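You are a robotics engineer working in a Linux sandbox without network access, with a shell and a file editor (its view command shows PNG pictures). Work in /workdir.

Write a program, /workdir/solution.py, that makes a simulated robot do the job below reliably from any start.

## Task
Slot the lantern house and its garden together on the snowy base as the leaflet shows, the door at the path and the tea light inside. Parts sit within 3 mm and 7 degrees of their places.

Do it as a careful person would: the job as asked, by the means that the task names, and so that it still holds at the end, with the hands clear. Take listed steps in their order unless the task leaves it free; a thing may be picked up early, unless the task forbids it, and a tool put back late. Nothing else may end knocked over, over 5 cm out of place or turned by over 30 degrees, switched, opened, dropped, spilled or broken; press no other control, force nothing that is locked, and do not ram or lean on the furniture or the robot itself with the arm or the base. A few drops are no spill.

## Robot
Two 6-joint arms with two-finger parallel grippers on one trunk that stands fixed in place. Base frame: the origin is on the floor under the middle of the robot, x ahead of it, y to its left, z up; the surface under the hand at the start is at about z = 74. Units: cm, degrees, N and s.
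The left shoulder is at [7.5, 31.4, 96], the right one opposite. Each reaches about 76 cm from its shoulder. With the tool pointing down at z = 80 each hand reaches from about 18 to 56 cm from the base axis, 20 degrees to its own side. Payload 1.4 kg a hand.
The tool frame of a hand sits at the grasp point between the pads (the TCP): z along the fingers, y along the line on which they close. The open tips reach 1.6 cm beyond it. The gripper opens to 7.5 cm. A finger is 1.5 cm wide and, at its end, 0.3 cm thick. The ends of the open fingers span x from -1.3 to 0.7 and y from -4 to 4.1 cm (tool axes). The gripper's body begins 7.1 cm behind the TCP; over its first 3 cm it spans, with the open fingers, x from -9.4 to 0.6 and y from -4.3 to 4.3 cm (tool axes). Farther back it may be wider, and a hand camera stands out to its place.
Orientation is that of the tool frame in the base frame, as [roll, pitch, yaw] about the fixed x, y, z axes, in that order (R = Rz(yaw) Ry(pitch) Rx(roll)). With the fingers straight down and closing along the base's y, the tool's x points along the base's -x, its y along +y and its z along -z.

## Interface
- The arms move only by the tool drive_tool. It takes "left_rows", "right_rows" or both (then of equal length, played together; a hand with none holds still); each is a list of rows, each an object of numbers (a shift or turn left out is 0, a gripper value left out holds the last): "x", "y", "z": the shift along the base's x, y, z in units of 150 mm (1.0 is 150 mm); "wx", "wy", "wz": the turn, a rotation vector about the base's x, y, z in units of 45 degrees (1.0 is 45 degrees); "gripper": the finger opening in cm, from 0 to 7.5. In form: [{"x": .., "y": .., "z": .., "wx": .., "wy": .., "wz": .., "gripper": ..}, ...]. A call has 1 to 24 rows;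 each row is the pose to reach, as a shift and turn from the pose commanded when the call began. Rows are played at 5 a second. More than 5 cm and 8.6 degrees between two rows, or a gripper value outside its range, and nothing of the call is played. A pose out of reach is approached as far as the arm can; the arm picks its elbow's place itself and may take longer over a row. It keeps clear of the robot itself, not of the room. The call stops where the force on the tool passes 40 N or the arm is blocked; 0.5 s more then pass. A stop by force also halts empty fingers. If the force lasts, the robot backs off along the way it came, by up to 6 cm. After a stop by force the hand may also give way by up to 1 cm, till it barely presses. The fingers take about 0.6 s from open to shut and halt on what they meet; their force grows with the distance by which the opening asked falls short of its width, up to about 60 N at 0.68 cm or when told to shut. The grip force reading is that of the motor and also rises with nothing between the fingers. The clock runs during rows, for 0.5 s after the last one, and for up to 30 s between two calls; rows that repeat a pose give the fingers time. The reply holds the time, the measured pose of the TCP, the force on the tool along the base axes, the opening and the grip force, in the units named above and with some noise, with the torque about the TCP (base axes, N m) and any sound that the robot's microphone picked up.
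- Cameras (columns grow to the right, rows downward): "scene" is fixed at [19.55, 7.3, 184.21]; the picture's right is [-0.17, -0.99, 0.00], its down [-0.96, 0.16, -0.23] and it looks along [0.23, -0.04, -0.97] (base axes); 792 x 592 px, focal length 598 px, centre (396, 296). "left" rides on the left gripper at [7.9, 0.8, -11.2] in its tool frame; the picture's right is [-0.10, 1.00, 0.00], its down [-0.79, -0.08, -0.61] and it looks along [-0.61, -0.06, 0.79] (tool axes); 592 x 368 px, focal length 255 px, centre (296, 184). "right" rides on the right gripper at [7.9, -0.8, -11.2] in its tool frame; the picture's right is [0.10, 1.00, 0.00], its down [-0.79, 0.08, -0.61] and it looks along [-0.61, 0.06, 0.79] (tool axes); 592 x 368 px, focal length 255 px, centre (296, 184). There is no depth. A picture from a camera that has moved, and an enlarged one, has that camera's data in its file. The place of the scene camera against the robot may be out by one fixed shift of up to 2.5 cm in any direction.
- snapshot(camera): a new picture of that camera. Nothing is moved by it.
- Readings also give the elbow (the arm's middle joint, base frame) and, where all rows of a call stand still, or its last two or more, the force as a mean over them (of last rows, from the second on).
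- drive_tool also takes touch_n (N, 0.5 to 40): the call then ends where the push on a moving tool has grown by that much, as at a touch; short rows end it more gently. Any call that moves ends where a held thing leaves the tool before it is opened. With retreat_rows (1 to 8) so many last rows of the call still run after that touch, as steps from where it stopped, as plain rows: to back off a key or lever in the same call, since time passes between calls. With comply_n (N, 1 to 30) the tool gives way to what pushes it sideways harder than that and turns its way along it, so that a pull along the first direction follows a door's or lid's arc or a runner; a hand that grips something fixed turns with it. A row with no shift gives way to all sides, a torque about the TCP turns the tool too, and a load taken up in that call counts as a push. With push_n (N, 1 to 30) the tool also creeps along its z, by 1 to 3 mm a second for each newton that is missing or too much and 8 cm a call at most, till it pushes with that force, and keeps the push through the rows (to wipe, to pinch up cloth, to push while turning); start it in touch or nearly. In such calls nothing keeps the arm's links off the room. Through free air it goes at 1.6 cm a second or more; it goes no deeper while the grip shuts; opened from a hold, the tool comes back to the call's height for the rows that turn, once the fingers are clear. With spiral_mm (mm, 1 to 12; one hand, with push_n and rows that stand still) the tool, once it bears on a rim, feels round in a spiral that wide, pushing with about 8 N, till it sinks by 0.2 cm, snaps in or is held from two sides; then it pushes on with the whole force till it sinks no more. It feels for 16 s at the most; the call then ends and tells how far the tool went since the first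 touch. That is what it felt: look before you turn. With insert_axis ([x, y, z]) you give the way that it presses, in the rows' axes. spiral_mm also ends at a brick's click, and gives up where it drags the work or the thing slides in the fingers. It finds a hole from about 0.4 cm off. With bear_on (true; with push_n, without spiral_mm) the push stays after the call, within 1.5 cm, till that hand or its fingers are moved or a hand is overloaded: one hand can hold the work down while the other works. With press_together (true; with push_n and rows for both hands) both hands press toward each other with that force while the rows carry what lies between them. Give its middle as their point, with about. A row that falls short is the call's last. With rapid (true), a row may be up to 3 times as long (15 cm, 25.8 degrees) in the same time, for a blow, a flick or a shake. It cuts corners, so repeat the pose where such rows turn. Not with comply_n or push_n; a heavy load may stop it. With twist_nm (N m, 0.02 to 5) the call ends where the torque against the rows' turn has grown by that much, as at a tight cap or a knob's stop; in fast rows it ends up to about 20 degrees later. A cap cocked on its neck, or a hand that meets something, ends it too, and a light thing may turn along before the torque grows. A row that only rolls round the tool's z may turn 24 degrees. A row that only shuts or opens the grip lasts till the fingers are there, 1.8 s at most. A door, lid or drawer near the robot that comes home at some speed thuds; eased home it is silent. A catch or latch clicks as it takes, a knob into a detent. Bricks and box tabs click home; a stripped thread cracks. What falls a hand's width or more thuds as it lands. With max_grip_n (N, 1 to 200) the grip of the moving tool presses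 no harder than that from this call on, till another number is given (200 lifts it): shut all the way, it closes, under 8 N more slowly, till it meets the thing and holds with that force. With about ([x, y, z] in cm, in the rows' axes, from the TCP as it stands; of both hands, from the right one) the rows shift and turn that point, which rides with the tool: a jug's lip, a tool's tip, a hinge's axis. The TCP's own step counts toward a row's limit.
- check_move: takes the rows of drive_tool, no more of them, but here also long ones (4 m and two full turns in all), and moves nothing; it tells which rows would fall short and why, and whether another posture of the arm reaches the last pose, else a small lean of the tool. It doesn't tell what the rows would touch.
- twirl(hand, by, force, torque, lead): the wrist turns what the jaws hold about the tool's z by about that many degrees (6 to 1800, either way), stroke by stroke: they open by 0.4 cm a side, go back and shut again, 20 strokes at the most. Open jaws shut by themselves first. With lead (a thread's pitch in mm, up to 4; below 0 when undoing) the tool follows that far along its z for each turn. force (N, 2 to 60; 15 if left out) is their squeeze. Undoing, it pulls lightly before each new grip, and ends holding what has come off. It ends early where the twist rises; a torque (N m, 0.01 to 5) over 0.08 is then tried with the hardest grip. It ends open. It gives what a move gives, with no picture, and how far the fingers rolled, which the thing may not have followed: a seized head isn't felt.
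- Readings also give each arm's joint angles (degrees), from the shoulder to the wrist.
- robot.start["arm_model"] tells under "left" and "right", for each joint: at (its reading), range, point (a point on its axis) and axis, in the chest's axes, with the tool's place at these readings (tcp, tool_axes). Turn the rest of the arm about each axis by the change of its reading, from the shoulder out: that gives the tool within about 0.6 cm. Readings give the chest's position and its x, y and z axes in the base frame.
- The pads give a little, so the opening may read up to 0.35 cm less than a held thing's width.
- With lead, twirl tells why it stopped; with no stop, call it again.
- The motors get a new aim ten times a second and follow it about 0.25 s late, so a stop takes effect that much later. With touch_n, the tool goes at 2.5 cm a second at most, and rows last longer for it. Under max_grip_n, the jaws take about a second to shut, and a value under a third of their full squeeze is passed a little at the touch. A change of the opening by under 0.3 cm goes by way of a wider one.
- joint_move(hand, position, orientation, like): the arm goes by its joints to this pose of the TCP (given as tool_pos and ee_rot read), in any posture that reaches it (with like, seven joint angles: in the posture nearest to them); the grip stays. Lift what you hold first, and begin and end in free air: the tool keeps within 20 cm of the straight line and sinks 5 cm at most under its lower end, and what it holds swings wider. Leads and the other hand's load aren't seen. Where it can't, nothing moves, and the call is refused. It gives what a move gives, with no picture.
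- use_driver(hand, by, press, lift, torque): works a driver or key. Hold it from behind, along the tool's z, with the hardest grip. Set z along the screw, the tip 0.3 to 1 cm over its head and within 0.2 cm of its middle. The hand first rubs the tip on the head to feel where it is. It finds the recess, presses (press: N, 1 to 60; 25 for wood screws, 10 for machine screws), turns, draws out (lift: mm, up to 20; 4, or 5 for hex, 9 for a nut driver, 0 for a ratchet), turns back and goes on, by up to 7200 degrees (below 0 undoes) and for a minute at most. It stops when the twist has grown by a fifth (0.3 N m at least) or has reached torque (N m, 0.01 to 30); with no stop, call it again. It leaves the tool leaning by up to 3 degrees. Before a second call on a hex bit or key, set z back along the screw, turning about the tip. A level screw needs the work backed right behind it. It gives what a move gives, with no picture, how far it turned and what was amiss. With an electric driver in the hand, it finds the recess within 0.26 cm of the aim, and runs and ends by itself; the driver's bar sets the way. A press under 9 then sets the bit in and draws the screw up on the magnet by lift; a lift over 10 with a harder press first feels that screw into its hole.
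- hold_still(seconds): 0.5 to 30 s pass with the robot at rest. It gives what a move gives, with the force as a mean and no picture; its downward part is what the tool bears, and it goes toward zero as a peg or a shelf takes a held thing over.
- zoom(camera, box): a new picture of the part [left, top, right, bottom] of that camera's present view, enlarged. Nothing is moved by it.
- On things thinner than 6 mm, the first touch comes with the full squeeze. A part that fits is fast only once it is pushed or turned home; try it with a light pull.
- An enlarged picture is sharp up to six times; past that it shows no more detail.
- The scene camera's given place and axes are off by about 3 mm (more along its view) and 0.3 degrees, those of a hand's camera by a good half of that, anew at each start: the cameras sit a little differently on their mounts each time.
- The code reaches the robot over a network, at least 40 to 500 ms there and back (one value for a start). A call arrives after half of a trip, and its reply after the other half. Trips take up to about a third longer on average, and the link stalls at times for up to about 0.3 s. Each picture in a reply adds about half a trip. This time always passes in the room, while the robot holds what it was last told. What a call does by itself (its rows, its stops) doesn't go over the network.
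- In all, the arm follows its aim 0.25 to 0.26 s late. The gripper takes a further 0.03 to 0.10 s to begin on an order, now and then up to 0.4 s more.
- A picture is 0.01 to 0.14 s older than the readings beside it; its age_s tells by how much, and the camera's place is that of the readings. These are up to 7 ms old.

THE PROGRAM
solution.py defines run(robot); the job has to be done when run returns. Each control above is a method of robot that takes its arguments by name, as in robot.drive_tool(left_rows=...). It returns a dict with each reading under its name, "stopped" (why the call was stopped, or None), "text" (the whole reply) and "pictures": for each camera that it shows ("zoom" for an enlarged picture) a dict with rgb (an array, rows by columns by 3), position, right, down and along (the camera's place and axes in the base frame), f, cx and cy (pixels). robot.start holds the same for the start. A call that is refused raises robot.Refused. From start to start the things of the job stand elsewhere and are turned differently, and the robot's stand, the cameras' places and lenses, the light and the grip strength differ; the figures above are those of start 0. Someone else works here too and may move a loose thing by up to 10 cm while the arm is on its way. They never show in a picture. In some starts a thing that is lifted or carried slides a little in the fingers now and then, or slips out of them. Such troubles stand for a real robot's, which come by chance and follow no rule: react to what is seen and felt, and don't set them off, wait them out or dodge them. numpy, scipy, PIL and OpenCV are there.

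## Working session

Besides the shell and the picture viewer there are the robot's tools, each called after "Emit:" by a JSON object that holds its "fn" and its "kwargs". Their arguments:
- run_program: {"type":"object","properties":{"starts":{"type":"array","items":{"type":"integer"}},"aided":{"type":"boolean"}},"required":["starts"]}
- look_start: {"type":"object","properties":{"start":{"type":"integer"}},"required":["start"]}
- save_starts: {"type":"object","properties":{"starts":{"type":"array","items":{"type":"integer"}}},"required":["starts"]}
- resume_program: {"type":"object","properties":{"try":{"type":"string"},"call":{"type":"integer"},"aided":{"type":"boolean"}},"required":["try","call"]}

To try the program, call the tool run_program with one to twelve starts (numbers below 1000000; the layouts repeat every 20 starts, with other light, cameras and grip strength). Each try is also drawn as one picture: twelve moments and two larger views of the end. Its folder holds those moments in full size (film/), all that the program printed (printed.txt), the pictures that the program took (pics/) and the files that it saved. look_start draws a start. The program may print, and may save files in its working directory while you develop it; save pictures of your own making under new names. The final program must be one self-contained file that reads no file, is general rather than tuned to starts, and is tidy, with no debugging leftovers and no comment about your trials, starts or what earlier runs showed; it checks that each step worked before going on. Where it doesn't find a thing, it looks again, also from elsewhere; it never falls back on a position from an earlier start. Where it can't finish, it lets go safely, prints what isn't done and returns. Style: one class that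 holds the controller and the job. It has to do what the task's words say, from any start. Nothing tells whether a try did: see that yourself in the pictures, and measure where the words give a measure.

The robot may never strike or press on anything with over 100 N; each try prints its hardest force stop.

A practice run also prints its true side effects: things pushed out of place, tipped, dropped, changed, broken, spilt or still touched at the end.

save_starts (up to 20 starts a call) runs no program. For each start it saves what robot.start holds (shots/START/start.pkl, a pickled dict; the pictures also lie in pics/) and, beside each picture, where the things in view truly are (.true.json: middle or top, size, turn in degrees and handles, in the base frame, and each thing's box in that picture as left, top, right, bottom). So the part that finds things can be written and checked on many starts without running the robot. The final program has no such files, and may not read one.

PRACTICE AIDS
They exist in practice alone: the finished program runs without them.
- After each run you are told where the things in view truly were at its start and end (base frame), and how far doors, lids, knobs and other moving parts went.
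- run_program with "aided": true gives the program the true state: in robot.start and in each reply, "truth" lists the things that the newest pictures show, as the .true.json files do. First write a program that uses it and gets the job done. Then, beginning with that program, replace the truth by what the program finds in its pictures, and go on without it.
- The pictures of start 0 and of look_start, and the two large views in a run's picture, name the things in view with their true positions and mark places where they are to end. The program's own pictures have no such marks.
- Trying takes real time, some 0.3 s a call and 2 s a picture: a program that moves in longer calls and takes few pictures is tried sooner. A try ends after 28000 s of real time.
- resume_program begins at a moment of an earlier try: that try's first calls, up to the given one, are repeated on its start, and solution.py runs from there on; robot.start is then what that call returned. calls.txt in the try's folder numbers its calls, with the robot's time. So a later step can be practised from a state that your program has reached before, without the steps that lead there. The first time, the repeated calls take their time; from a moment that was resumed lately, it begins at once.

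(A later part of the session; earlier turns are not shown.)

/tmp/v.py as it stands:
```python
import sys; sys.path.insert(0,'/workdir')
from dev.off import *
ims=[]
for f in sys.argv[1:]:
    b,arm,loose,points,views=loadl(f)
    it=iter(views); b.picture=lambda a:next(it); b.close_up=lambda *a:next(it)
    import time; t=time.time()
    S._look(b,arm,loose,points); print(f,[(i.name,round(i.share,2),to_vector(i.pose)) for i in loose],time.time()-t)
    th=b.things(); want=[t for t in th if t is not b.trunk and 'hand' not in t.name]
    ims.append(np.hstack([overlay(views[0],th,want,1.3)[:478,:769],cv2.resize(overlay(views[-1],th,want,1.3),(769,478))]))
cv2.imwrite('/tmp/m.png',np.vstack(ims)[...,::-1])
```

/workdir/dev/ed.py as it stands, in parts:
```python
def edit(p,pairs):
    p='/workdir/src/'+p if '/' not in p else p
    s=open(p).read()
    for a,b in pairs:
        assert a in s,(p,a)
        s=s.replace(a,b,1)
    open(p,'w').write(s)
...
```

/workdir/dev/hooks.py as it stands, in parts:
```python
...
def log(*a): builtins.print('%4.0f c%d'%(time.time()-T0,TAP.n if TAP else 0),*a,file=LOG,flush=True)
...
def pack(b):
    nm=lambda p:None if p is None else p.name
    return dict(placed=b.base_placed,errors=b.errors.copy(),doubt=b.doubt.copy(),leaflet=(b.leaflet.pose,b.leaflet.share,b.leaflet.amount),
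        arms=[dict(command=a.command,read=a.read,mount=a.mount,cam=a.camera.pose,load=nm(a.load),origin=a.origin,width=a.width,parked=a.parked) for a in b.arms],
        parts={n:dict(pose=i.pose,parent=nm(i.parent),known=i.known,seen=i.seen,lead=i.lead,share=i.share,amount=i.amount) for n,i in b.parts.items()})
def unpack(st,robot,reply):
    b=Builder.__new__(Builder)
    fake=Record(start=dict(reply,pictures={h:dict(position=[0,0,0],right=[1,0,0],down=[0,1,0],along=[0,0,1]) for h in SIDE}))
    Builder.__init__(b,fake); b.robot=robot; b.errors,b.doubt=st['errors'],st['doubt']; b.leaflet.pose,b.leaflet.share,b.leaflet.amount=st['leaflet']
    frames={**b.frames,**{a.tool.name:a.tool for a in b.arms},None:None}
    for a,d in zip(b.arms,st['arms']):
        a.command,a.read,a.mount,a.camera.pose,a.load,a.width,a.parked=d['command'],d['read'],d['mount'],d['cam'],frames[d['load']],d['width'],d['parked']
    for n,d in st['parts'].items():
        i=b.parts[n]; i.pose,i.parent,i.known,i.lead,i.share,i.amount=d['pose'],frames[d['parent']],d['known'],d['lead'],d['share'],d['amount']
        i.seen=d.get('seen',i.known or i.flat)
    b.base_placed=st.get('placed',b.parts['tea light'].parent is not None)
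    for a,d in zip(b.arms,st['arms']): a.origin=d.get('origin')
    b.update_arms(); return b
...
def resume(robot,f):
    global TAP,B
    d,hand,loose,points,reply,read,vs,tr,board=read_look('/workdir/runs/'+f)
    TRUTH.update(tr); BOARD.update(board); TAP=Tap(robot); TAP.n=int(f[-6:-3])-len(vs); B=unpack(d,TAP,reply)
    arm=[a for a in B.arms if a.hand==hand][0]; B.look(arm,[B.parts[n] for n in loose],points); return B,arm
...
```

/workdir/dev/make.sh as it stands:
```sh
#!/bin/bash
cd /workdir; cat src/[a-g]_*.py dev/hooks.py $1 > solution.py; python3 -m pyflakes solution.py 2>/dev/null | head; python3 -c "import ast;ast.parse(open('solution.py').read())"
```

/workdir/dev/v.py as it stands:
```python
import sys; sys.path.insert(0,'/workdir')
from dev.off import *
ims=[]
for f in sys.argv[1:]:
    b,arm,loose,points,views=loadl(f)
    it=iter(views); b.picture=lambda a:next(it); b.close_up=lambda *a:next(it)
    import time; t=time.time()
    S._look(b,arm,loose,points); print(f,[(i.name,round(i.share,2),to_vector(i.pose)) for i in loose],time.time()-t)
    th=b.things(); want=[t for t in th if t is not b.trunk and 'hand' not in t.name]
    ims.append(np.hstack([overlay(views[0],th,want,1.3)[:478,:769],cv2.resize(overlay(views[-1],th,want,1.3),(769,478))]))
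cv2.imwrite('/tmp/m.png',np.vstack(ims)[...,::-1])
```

View /tmp/m.png

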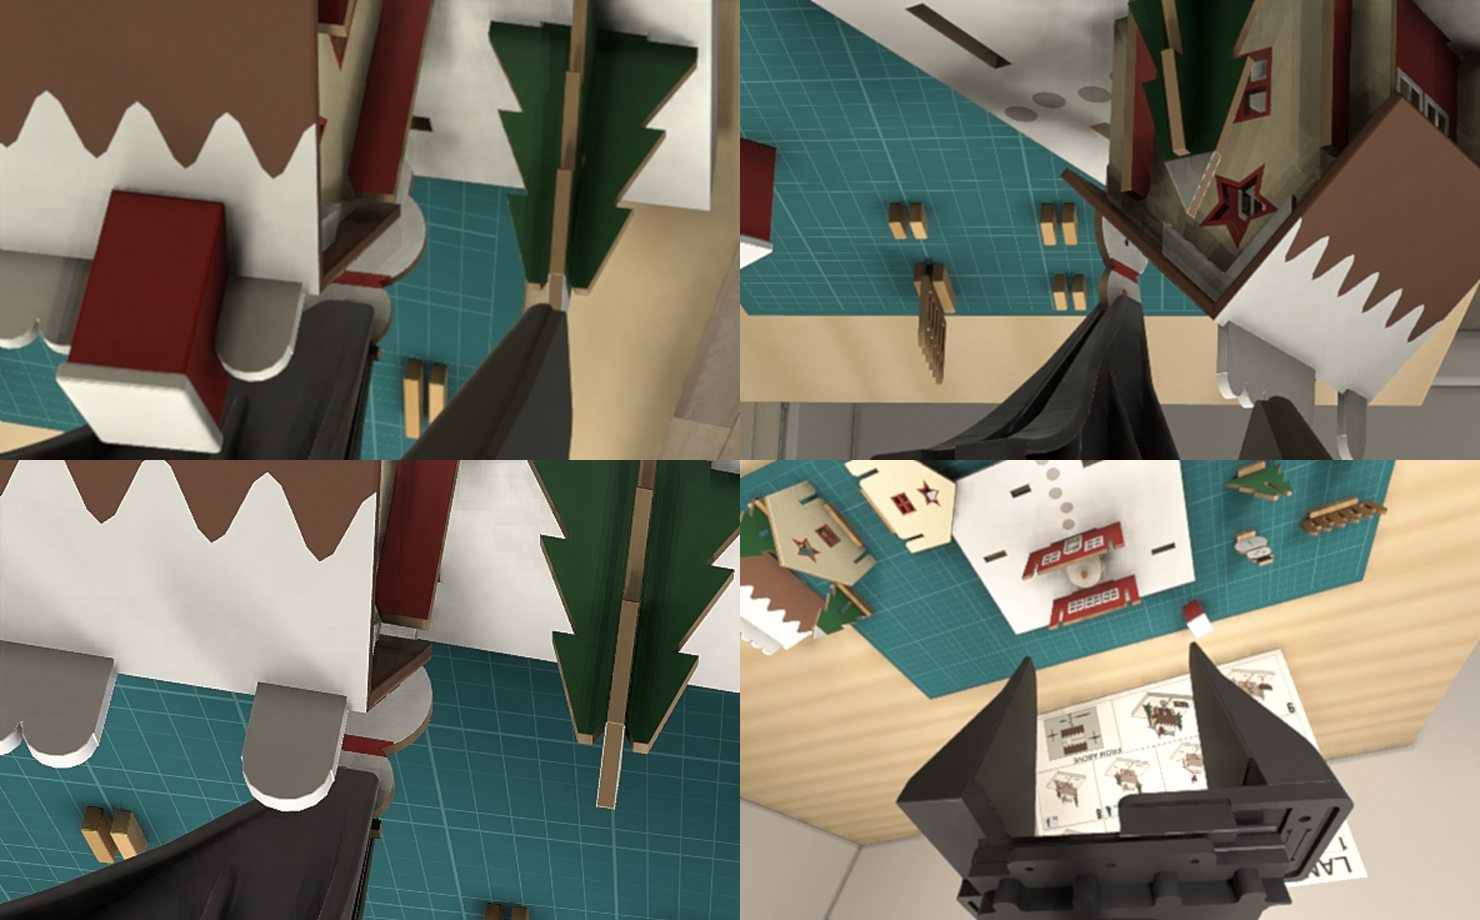

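```bash
cd /workdir; python3 - <<'EOF'
import sys; sys.path.insert(0,'/workdir')
from dev.ed import *
edit('/workdir/dev/hooks.py',[("placed=b.base_placed,","placed=getattr(b,'base_placed',None),"),("origin=a.origin,","origin=getattr(a,'origin',None),"),("seen=i.seen,","seen=getattr(i,'seen',i.known or i.flat),"),
("b.base_placed=st.get('placed',b.parts['tea light'].parent is not None)","b.base_placed=st['placed'] if st.get('placed') is not None else b.parts['tea light'].parent is not None")])
EOF
dev/make.sh; cat > dev/brief.sh <<'EOF'
#!/bin/bash
grep -E 'STEP|!|fail|released|False|route|Error|NOTE|SURVEY' $1/log.txt | grep -v 'changed by as much' | cut -c6-${2:-150} | sed 's/  */ /g'
EOF
```

```text
(no output)
```

Emit:
{"fn": "run_program", "kwargs": {"starts": [46,57], "aided": true}}

```text
start 46: the program ran to its end; ended at 875 s after 555 calls; force stops 0; side effects: tree foot is still touched; picture: runs/017_start46/film.png
truly, at the start (base frame, cm): snowy base middle [40.1, 10.8, 76.2], turned 5.0 degrees; battery tea light middle [55.4, 37.9, 76.6], turned 137.0 degrees; door wall middle [29.8, 29.7, 78.2], turned -89.0 degrees; window wall middle [35.3, 29.8, 78.2], turned -89.0 degrees; gable wall middle [33.3, -8.3, 79.5], turned 1.0 degrees; gable wall middle [33.4, -13.5, 79.5], turned 1.0 degrees; folded roof middle [46.8, -4.1, 78.3], turned -179.0 degrees; chimney middle [60.4, 13.0, 76.0], turned -113.0 degrees; tabbed tree half middle [40.7, 34.4, 78.8], turned -89.0 degrees; pointed tree half middle [31.5, -19.0, 79.0], turned 1.0 degrees; tabbed tree half middle [40.8, 25.9, 78.8], turned -89.0 degrees; pointed tree half middle [40.0, -18.9, 79.0], turned 1.0 degrees; picket fence middle [46.7, 34.0, 76.8], turned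 -89.0 degrees; snowman middle [46.8, 25.5, 78.1], turned -89.0 degrees; teal project board middle [42.1, 8.4, 74.9], turned -89.0 degrees
truly, at the end (base frame, cm): snowy base middle [36.2, 6.4, 76.2], turned 136.0 degrees; battery tea light middle [34.4, 4.6, 78.8], turned 95.0 degrees; door wall middle [36.4, 6.7, 79.4], turned 136.0 degrees; window wall middle [32.5, 2.7, 79.4], turned -44.0 degrees; gable wall middle [31.8, 7.2, 81.7], turned 46.0 degrees; folded roof middle [34.2, 4.9, 85.2], turned 136.0 degrees; chimney middle [32.8, 6.2, 87.7], turned -44.0 degrees; tabbed tree half middle [40.7, 34.4, 78.8], turned -89.0 degrees; pointed tree half middle [31.5, -19.0, 79.0], turned 1.0 degrees; tabbed tree half middle [22.8, 48.0, 96.9], turned 2.0 degrees; pointed tree half middle [40.0, -18.9, 79.0], turned 1.0 degrees; picket fence middle [46.7, 34.0, 76.8], turned -89.0 degrees; snowman middle [46.8, 25.5, 78.1], turned -89.0 degrees; teal project board middle [42.1, 8.4, 74.9], turned -89.0 degrees
the left camera did not find its bearings; looking round
the left camera did not find its bearings; looking round
the left camera did not find its bearings; looking round
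the left camera did not find its bearings; looking round
the left camera did not find its bearings; looking round
the left camera did not find its bearings; looking round
EXC

start 57: the program ran to its end; ended at 1315 s after 885 calls; force stops 0; side effects: none; picture: runs/017_start57/film.png
truly, at the start (base frame, cm): snowy base middle [52.1, 9.0, 76.2], turned 93.0 degrees; battery tea light middle [64.0, 22.3, 76.6], turned 35.0 degrees; door wall middle [40.3, 33.4, 78.2], turned -88.0 degrees; window wall middle [45.8, 33.6, 78.2], turned -88.0 degrees; gable wall middle [44.9, -4.4, 79.5], turned 2.0 degrees; gable wall middle [45.1, -9.6, 79.5], turned 2.0 degrees; folded roof middle [63.0, -17.6, 77.9], turned -147.0 degrees; chimney middle [70.7, 7.1, 76.0], turned 136.0 degrees; tabbed tree half middle [51.2, 38.4, 78.8], turned -88.0 degrees; pointed tree half middle [43.3, -15.2, 79.0], turned 2.0 degrees; tabbed tree half middle [51.5, 29.9, 78.8], turned -88.0 degrees; pointed tree half middle [51.8, -14.9, 79.0], turned 2.0 degrees; picket fence middle [57.2, 38.1, 76.8], turned -88.0 degrees; snowman middle [57.5, 29.6, 78.1], turned -88.0 degrees
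truly, at the end (base frame, cm): snowy base middle [47.2, 11.4, 76.2], turned 96.0 degrees; battery tea light middle [44.8, 11.2, 78.8], turned -6.0 degrees; door wall middle [47.5, 11.4, 79.4], turned 95.0 degrees; window wall middle [42.0, 10.9, 79.4], turned 95.0 degrees; gable wall middle [45.1, 7.6, 81.7], turned 5.0 degrees; gable wall middle [44.4, 14.8, 81.7], turned 5.0 degrees; folded roof middle [44.8, 11.4, 85.2], turned 95.0 degrees; chimney middle [44.6, 13.3, 87.7], turned 95.0 degrees; tabbed tree half middle [47.6, 19.8, 80.0], turned 95.0 degrees; pointed tree half middle [47.6, 19.8, 81.2], turned 7.0 degrees; tabbed tree half middle [44.5, 2.9, 80.0], turned -84.0 degrees; pointed tree half middle [44.5, 2.9, 81.2], turned 6.0 degrees; picket fence middle [53.5, 6.8, 78.1], turned 96.0 degrees; snowman middle [52.5, 15.0, 79.3], turned 96.0 degrees
the left camera did not find its bearings; looking round
the right camera did not find its bearings; looking round
the left hand has no free way; looking round
the left hand has no free way; looking round
the right camera did not find its bearings; looking round
the fingers missed the snowman; looking round
The lantern house and its garden are built.
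```

```bash
cd /workdir; bash dev/brief.sh runs/017_start46 130 | head -60; grep -A14 Traceback runs/017_start46/log.txt | tail -12 | cut -c1-150; echo; bash dev/brief.sh runs/017_start57 130
```

```text
c10 SURVEY 4
c14 released roof [ 5.1 -17.81 -6.53 0.51 0.77 175.41] 0.98/280 not seated
c16 released chimney [16.38 16.7 -5.03 -0.1 -0.56 66.58] 0.94/101 not seated
c19 released tea light [11.3 26.95 -2.35 0.11 -0.05 6.96] 0.77/110 not seated
c28 STEP roof board right 0.7 [ -0.3 0. 5.4 15.69 -0. 179.32] w 0.3 [ -3. -39. -0.9 0. 0. 180. ]
c71 STEP base left [-1.9 2.26 2.2 0. -0. 4.52] [ -6. -2. 2.2 0. -0. 135. ]
c105 STEP tea light base left 2.6 [ 0.1 0.1 0.85 7.85 -18.96 44.53] w 3.6
c156 released tea light [ 0.02 -0.06 0. -0.8 -0.48 0.02] 0.44/75 SITS
c156 STEP door wall base left 0.8 [ 0. 0. 4.6 15.69 -0. 179.32] w 0.3
c205 released door wall [ 0.04 -0. -0.04 0.09 0.15 -0.01] 0.84/380 SITS
c205 STEP window wall base left 0.7 [ 0. 0. 4.6 0. -0. 0. ] w 0.3
c257 released window wall [ 0.05 0. 0. -0.26 -0.17 -0.25] 0.81/333 SITS
c257 STEP first gable base right 1.0 [ 0. 0. 7. 0. -10. 0.] w 0.3
c301 released first gable [ 0.07 -0. 0.07 -0.07 -0.02 0.2 ] 0.64/149 SITS
c301 STEP second gable base right 1.0 [ 0. 0. 7. 0. -10. 0.] w 0.3
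c371 released second gable [ 0.01 -0. 0.03 -0.16 0.11 0.37] 0.63/229 SITS
c371 STEP roof base right 1.3 [ -0.3 0. 5.4 0. -0. 180. ] w 0.3
c419 released roof [ 0. -0.05 -0. -0.14 -0.04 0.41] 0.85/410 SITS
c419 STEP chimney roof left 4.8 [ 0. 0. 3.35 -23.51 -23.51 -87.75] w 2.2
c464 released chimney [ 0.13 -0.23 -0.01 1.37 -0.06 0.29] 0.64/65 SITS
c464 STEP first tabbed half base left 0.8 [ 0. 0. 5.7 0. -10. 0. ] w 0.3
c490 look left False [-0.17 -0.12 -0.1 0.21 -0.53 -0.05] board 0.22/550
c490 NOTE the left camera did not find its bearings; looking round
c490 SURVEY 2
c496 STEP first tabbed half base left 0.5 [ 0.01 0. 5.6 0. -9.94 0. ] w 0.3
c501 look left False [-0.09 -0.18 -0.07 0.54 -0.32 -0.15] board 0.25/566
c501 NOTE the left camera did not find its bearings; looking round
c501 SURVEY 2
c507 STEP first tabbed half base left 0.5 [ 0.01 0. 5.6 0. -9.94 0. ] w 0.3
c512 look left False [ 0.48 0.01 0.33 0.01 1.21 -0.15] board 0.24/576
c512 NOTE the left camera did not find its bearings; looking round
c512 SURVEY 2
c518 STEP first tabbed half base left 0.5 [ 0.01 0. 5.6 0. -9.94 0. ] w 0.3
c523 look left False [-0.18 -0.13 -0.11 0.37 -0.56 -0.04] board 0.21/544
c523 NOTE the left camera did not find its bearings; looking round
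c523 SURVEY 2
c531 STEP first tabbed half base left 0.5 [ 0.01 0. 5.6 0. -9.94 0. ] w 0.3
c536 look left False [ 0.32 -0.16 0.28 0.35 0.75 -0.28] board 0.20/551
c536 NOTE the left camera did not find its bearings; looking round
c536 SURVEY 2
c542 STEP first tabbed half base left 0.5 [ 0.01 0. 5.6 0. -9.94 0. ] w 0.3
c547 look left False [-0.17 -0.13 -0.18 0.25 -0.54 -0.05] board 0.25/548
c547 NOTE the left camera did not find its bearings; looking round
c547 SURVEY 2
rror: can only concatenate tuple (not "int") to tuple
c555 NOTE EXC
         ~~~~^^^^^
  File "solution.py", line 1925, in run
    builder.build()
    ~~~~~~~~~~~~~^^
  File "solution.py", line 1902, in build
    self.survey(outlooks)
    ~~~~~~~~~~~^^^^^^^^^^
  File "solution.py", line 2057, in g
    def g(self,*a,**k): first(self,*a,**k); return f(self,*a,**k)
                                                   ~^^^^^^^^^^^^^
  File "solution.py", line 1453, in survey
    self.take_stock(arm, view)

c10 SURVEY 4
c30 released roof [-26.71 -11.73 -7.17 -2.33 -5.76 119.09] 0.95/334 not seated
c32 released chimney [ 21.73 16.29 -5.54 -3.72 -3.5 -75.45] 0.90/96 not seated
c34 released tea light [11.31 16.13 -2.29 0.16 -0.12 -0.83] 0.90/95 not seated
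c37 STEP base left [-1.22 -3.45 2.2 -0. -0. 90.59] [-8. -2. 2.2 -0. -0. 75. ]
c46 look left False [ 0.01 -0.01 -0. -0.08 0.14 0.04] board 0.54/427
c46 NOTE the left camera did not find its bearings; looking round
c46 SURVEY 2
c55 STEP tea light base left 3.2 [ 0.19 0.05 0.92 3.93 -29.83 14.65] w 3.6
c97 released tea light [-0.02 0.04 0. -0.85 -0.66 0.55] 0.69/88 SITS
c97 STEP door wall base left 0.7 [ 0. 0. 4.6 0. -0. 180. ] w 0.3
c149 released door wall [-0.04 -0. 0. 0.08 0.02 0.01] 0.73/286 SITS
c149 STEP window wall base left 0.6 [ 0. 0. 4.6 0. -0. 180. ] w 0.3
c200 released window wall [-0.04 -0. 0.01 0.09 0.13 0.19] 0.67/264 SITS
c200 STEP first gable base left 1.1 [ 0. 0. 7. 0. -20. 0.] w 0.3
c254 released first gable [-0.05 0. -0.02 0.94 -0.23 -0.01] 0.73/199 SITS
c254 STEP second gable base left 1.7 [ 0. 0. 7. 0. -30. 0.] w 0.3
c301 released second gable [ 0.07 0. -0.02 0.14 -0.13 -0.01] 0.77/176 SITS
c301 STEP roof board right 5.0 [ -0.3 0. 5.4 46.59 -0. 173.87] w 0.3 [ -6. -39. -0.9 0. 0. 90. ]
c340 look right False [ 0.03 -0.09 -0.04 0.05 0.12 0.08] board 0.00/0
c340 NOTE the right camera did not find its bearings; looking round
c340 SURVEY 2
c342 NOTE the left hand has no free way; looking round
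c342 SURVEY 2
c342 NOTE the left hand has no free way; looking round
c342 SURVEY 2
c348 STEP roof board right 4.0 [ -0.61 -0. 5.48 47.72 0.21 173.49] w 0.3 [ -6. -39. -0.9 0. 0. 90. ]
c351 look right False [ 0.02 -0.12 -0.01 0.09 0.11 0. ] board 0.00/0
c351 NOTE the right camera did not find its bearings; looking round
c351 SURVEY 2
c358 STEP roof board right 4.0 [ -0.61 -0. 5.48 47.72 0.21 173.49] w 0.3 [ -6. -39. -0.9 0. 0. 90. ]
c389 STEP roof base right 2.8 [ -0.3 0. 5.4 0. -40. 0. ] w 0.3
c450 released roof [ 0.15 -0.01 -0. -0.1 -0.02 -0.29] 0.86/431 SITS
c450 STEP chimney roof left 5.9 [ 0.5 0. 3.35 0. -52. 0. ] w 2.6
c503 released chimney [-0.36 0.13 -0. -0.02 -0.01 2.63] 0.98/112 SITS
c503 STEP first tabbed half base left 0.9 [ 0. 0. 5.7 0. -10. 0. ] w 0.3
c557 released first tabbed half [ 0. 0. -0.01 -0.03 -0.02 -0.24] 0.69/166 SITS
c557 STEP second tabbed half base left 1.1 [ 0. 0. 5.7 0. -0. 0. ] w 0.3
c606 released second tabbed half [ 0. 0. -0. -0.38 0.14 -0.04] 0.72/48 SITS
c606 STEP first pointed half base right 3.4 [ 0. 0. 7.09 0. -20. 0. ] w 0.3
c656 released first pointed half [-0.02 0. -0.14 -0.55 -0.25 -0.04] 0.82/69 SITS
c656 STEP second pointed half base left 5.6 [ 0. 0. 7.16 0. -40. 0. ] w 0.3
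c722 released second pointed half [ 0.02 0. 0. -0.05 0.19 0.05] 0.94/41 SITS
c722 STEP snowman base left 1.5 [ 0. 0. 4.3 15.69 -0. 179.32] w 0.3
c736 NOTE the fingers missed the snowman; looking round
c736 SURVEY 2
c743 STEP snowman base left 1.5 [ 0. 0. 4.3 15.69 -0. 179.32] w 0.3
c797 released snowman [0.05 0. 0.13 0.45 1.05 0.07] 0.69/126 SITS
c797 STEP fence base left 1.4 [ 0. 0. 2.2 31.26 -0. 177.27] w 0.3
c870 released fence [-0.07 -0. 0.07 0.92 0.9 0.07] 0.44/254 SITS
c870 SURVEY 4
c885 NOTE The lantern house and its garden are built.
```

```bash
cd /workdir; export OMP_NUM_THREADS=1; python3 dev/v.py runs/017_start46/l490.pk runs/017_start57/l340.pk 2>&1 | tail -3 | cut -c1-300; grep -B3 -A3 "TypeError" runs/017_start46/log.txt | cut -c1-160; tail -1 runs/017_start57/log.txt; grep FINAL runs/017_start57/log.txt | cut -c10-
```

```text
runs/017_start46/l490.pk [('base', np.float64(0.43), array([ -5.95,  -1.9 ,   2.2 ,  -0.  ,  -0.  , 135.09])), ('first tabbed half', np.float64(0.4), array([   0.97,    0.  ,    7.12,   -0.  , -170.06,   -0.  ]))] 1.741703987121582
runs/017_start57/l340.pk [('roof', np.float64(0.47), array([   3.32,   -0.02,    6.  , -173.43,    0.11,   47.71]))] 0.30121445655822754
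  File "solution.py", line 398, in inside
    return ((points[..., :2] > area[0] + margin) & (points[..., :2] < area[1] - margin)).all(-1)
                               ~~~~~~~~^~~~~~~~
TypeError: can only concatenate tuple (not "int") to tuple

1625 c555 NOTE EXC
1625 c555 FINAL tea light [ 0.04  0.05 -0.03] yaw -41 tilt 0
2445 c885 FINAL fence [-0.03  0.02  0.05] yaw 0 tilt 0
 FINAL tea light [ 0.05 -0.09 -0.03] yaw -102 tilt 0
 FINAL door wall [-0.03  0.   -0.  ] yaw -1 tilt 0
 FINAL window wall [ 0.05 -0.08 -0.  ] yaw -1 tilt 0
 FINAL first gable [ 0.04 -0.01 -0.  ] yaw 179 tilt 0
 FINAL second gable [ 0.07 -0.07 -0.  ] yaw 179 tilt 0
 FINAL roof [ 0.25 -0.11  0.11] yaw -1 tilt 0
 FINAL chimney [ 0.16 -0.11  0.18] yaw -1 tilt 0
 FINAL first tabbed half [ 0.13  0.07 -0.  ] yaw -180 tilt 0
 FINAL second tabbed half [ 0.01 -0.08 -0.  ] yaw -1 tilt 0
 FINAL first pointed half [ 0.13  0.07 -0.  ] yaw -180 tilt 0
 FINAL second pointed half [ 0.01 -0.08 -0.  ] yaw -179 tilt 0
 FINAL snowman [ 0.03 -0.05 -0.  ] yaw 0 tilt 0
 FINAL fence [-0.03  0.02  0.05] yaw 0 tilt 0
```

View /tmp/m.png

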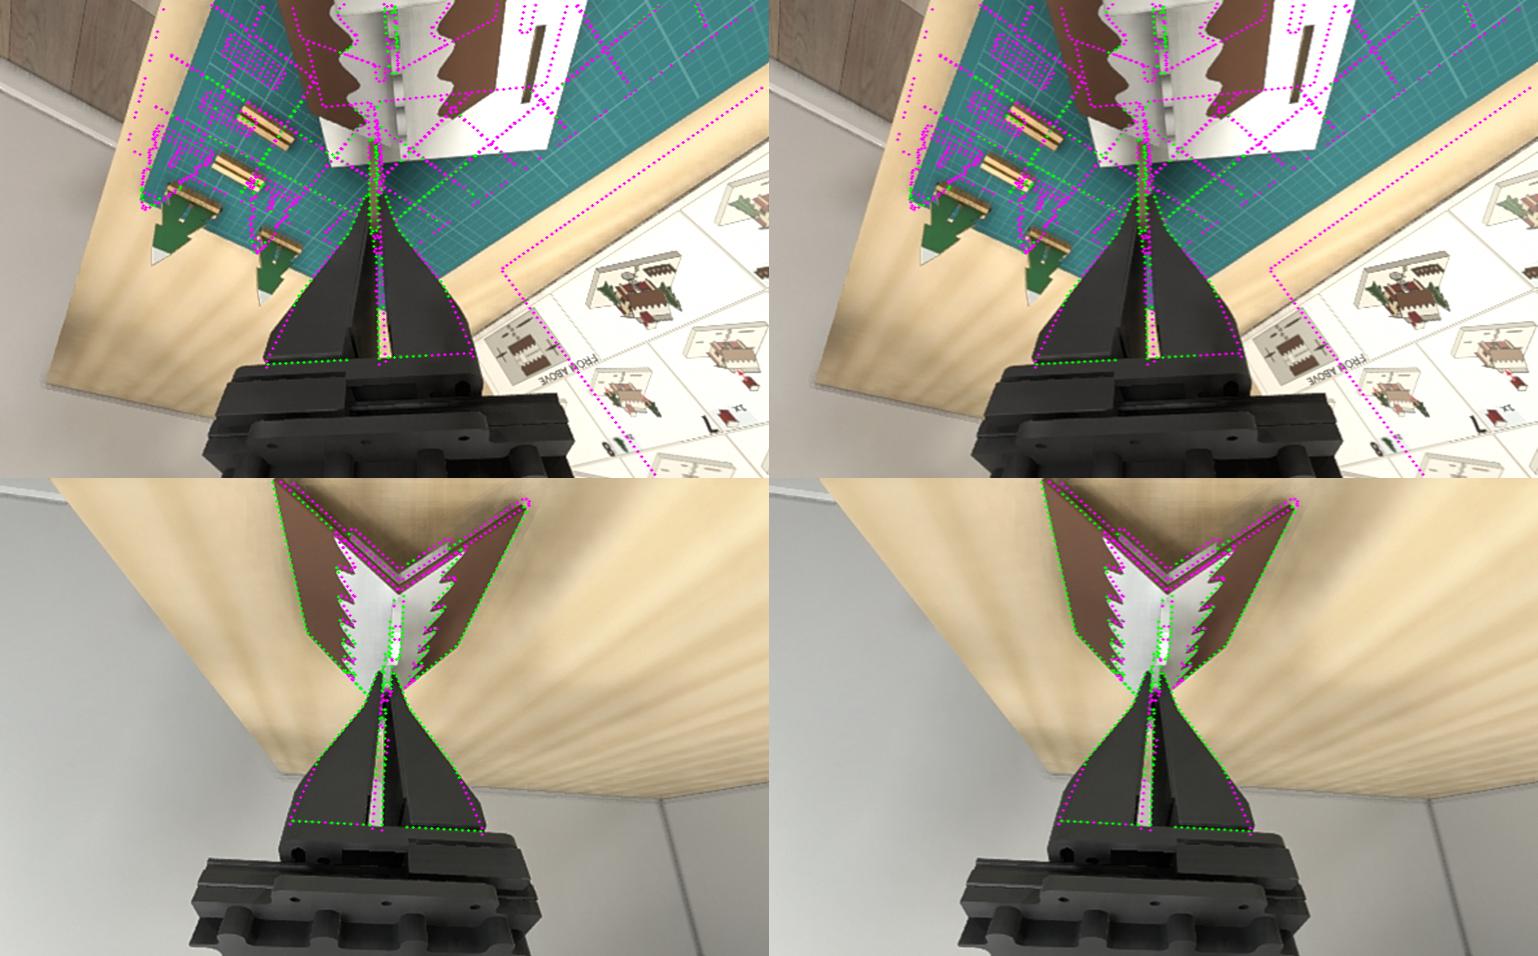

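```bash
cd /workdir; ls; ls src dev; wc -l src/*.py; ls runs | tail -8
```

```text
dev
mont.py
pics
runs
shots
show_truth.py
solution.py
src
src_old
src_v1
src_v2
start0
dev:
__pycache__
base0.py
brief.sh
col.py
ed.py
err7.py
err7b.py
fing.py
fing2.py
fing3.py
hooks.py
make.sh
off.py
outl.py
outl2.py
ov.py
pa.sh
plan_all.py
prof.py
pv.py
raw.py
reg7.py
reg_007_start15.pkl
reg_007_start22.pkl
reg_007_start44.pkl
reg_007_start7.pkl
run_steps.py
run_survey.py
run_x.py
sim.py
step7.py
tall.py
tall2.py
tri.py
troof.py
troof2.py
tune.py
v.py
vis.py

src:
a_geometry.py
b_models.py
c_vision.py
d_job.py
e_control.py
f_handling.py
g_run.py
   165 src/a_geometry.py
   258 src/b_models.py
   417 src/c_vision.py
   159 src/d_job.py
   464 src/e_control.py
   456 src/f_handling.py
    11 src/g_run.py
  1930 total
012_start37
012_start38
013_start25
014_start25
015_start25
016_start29
017_start46
017_start57
```

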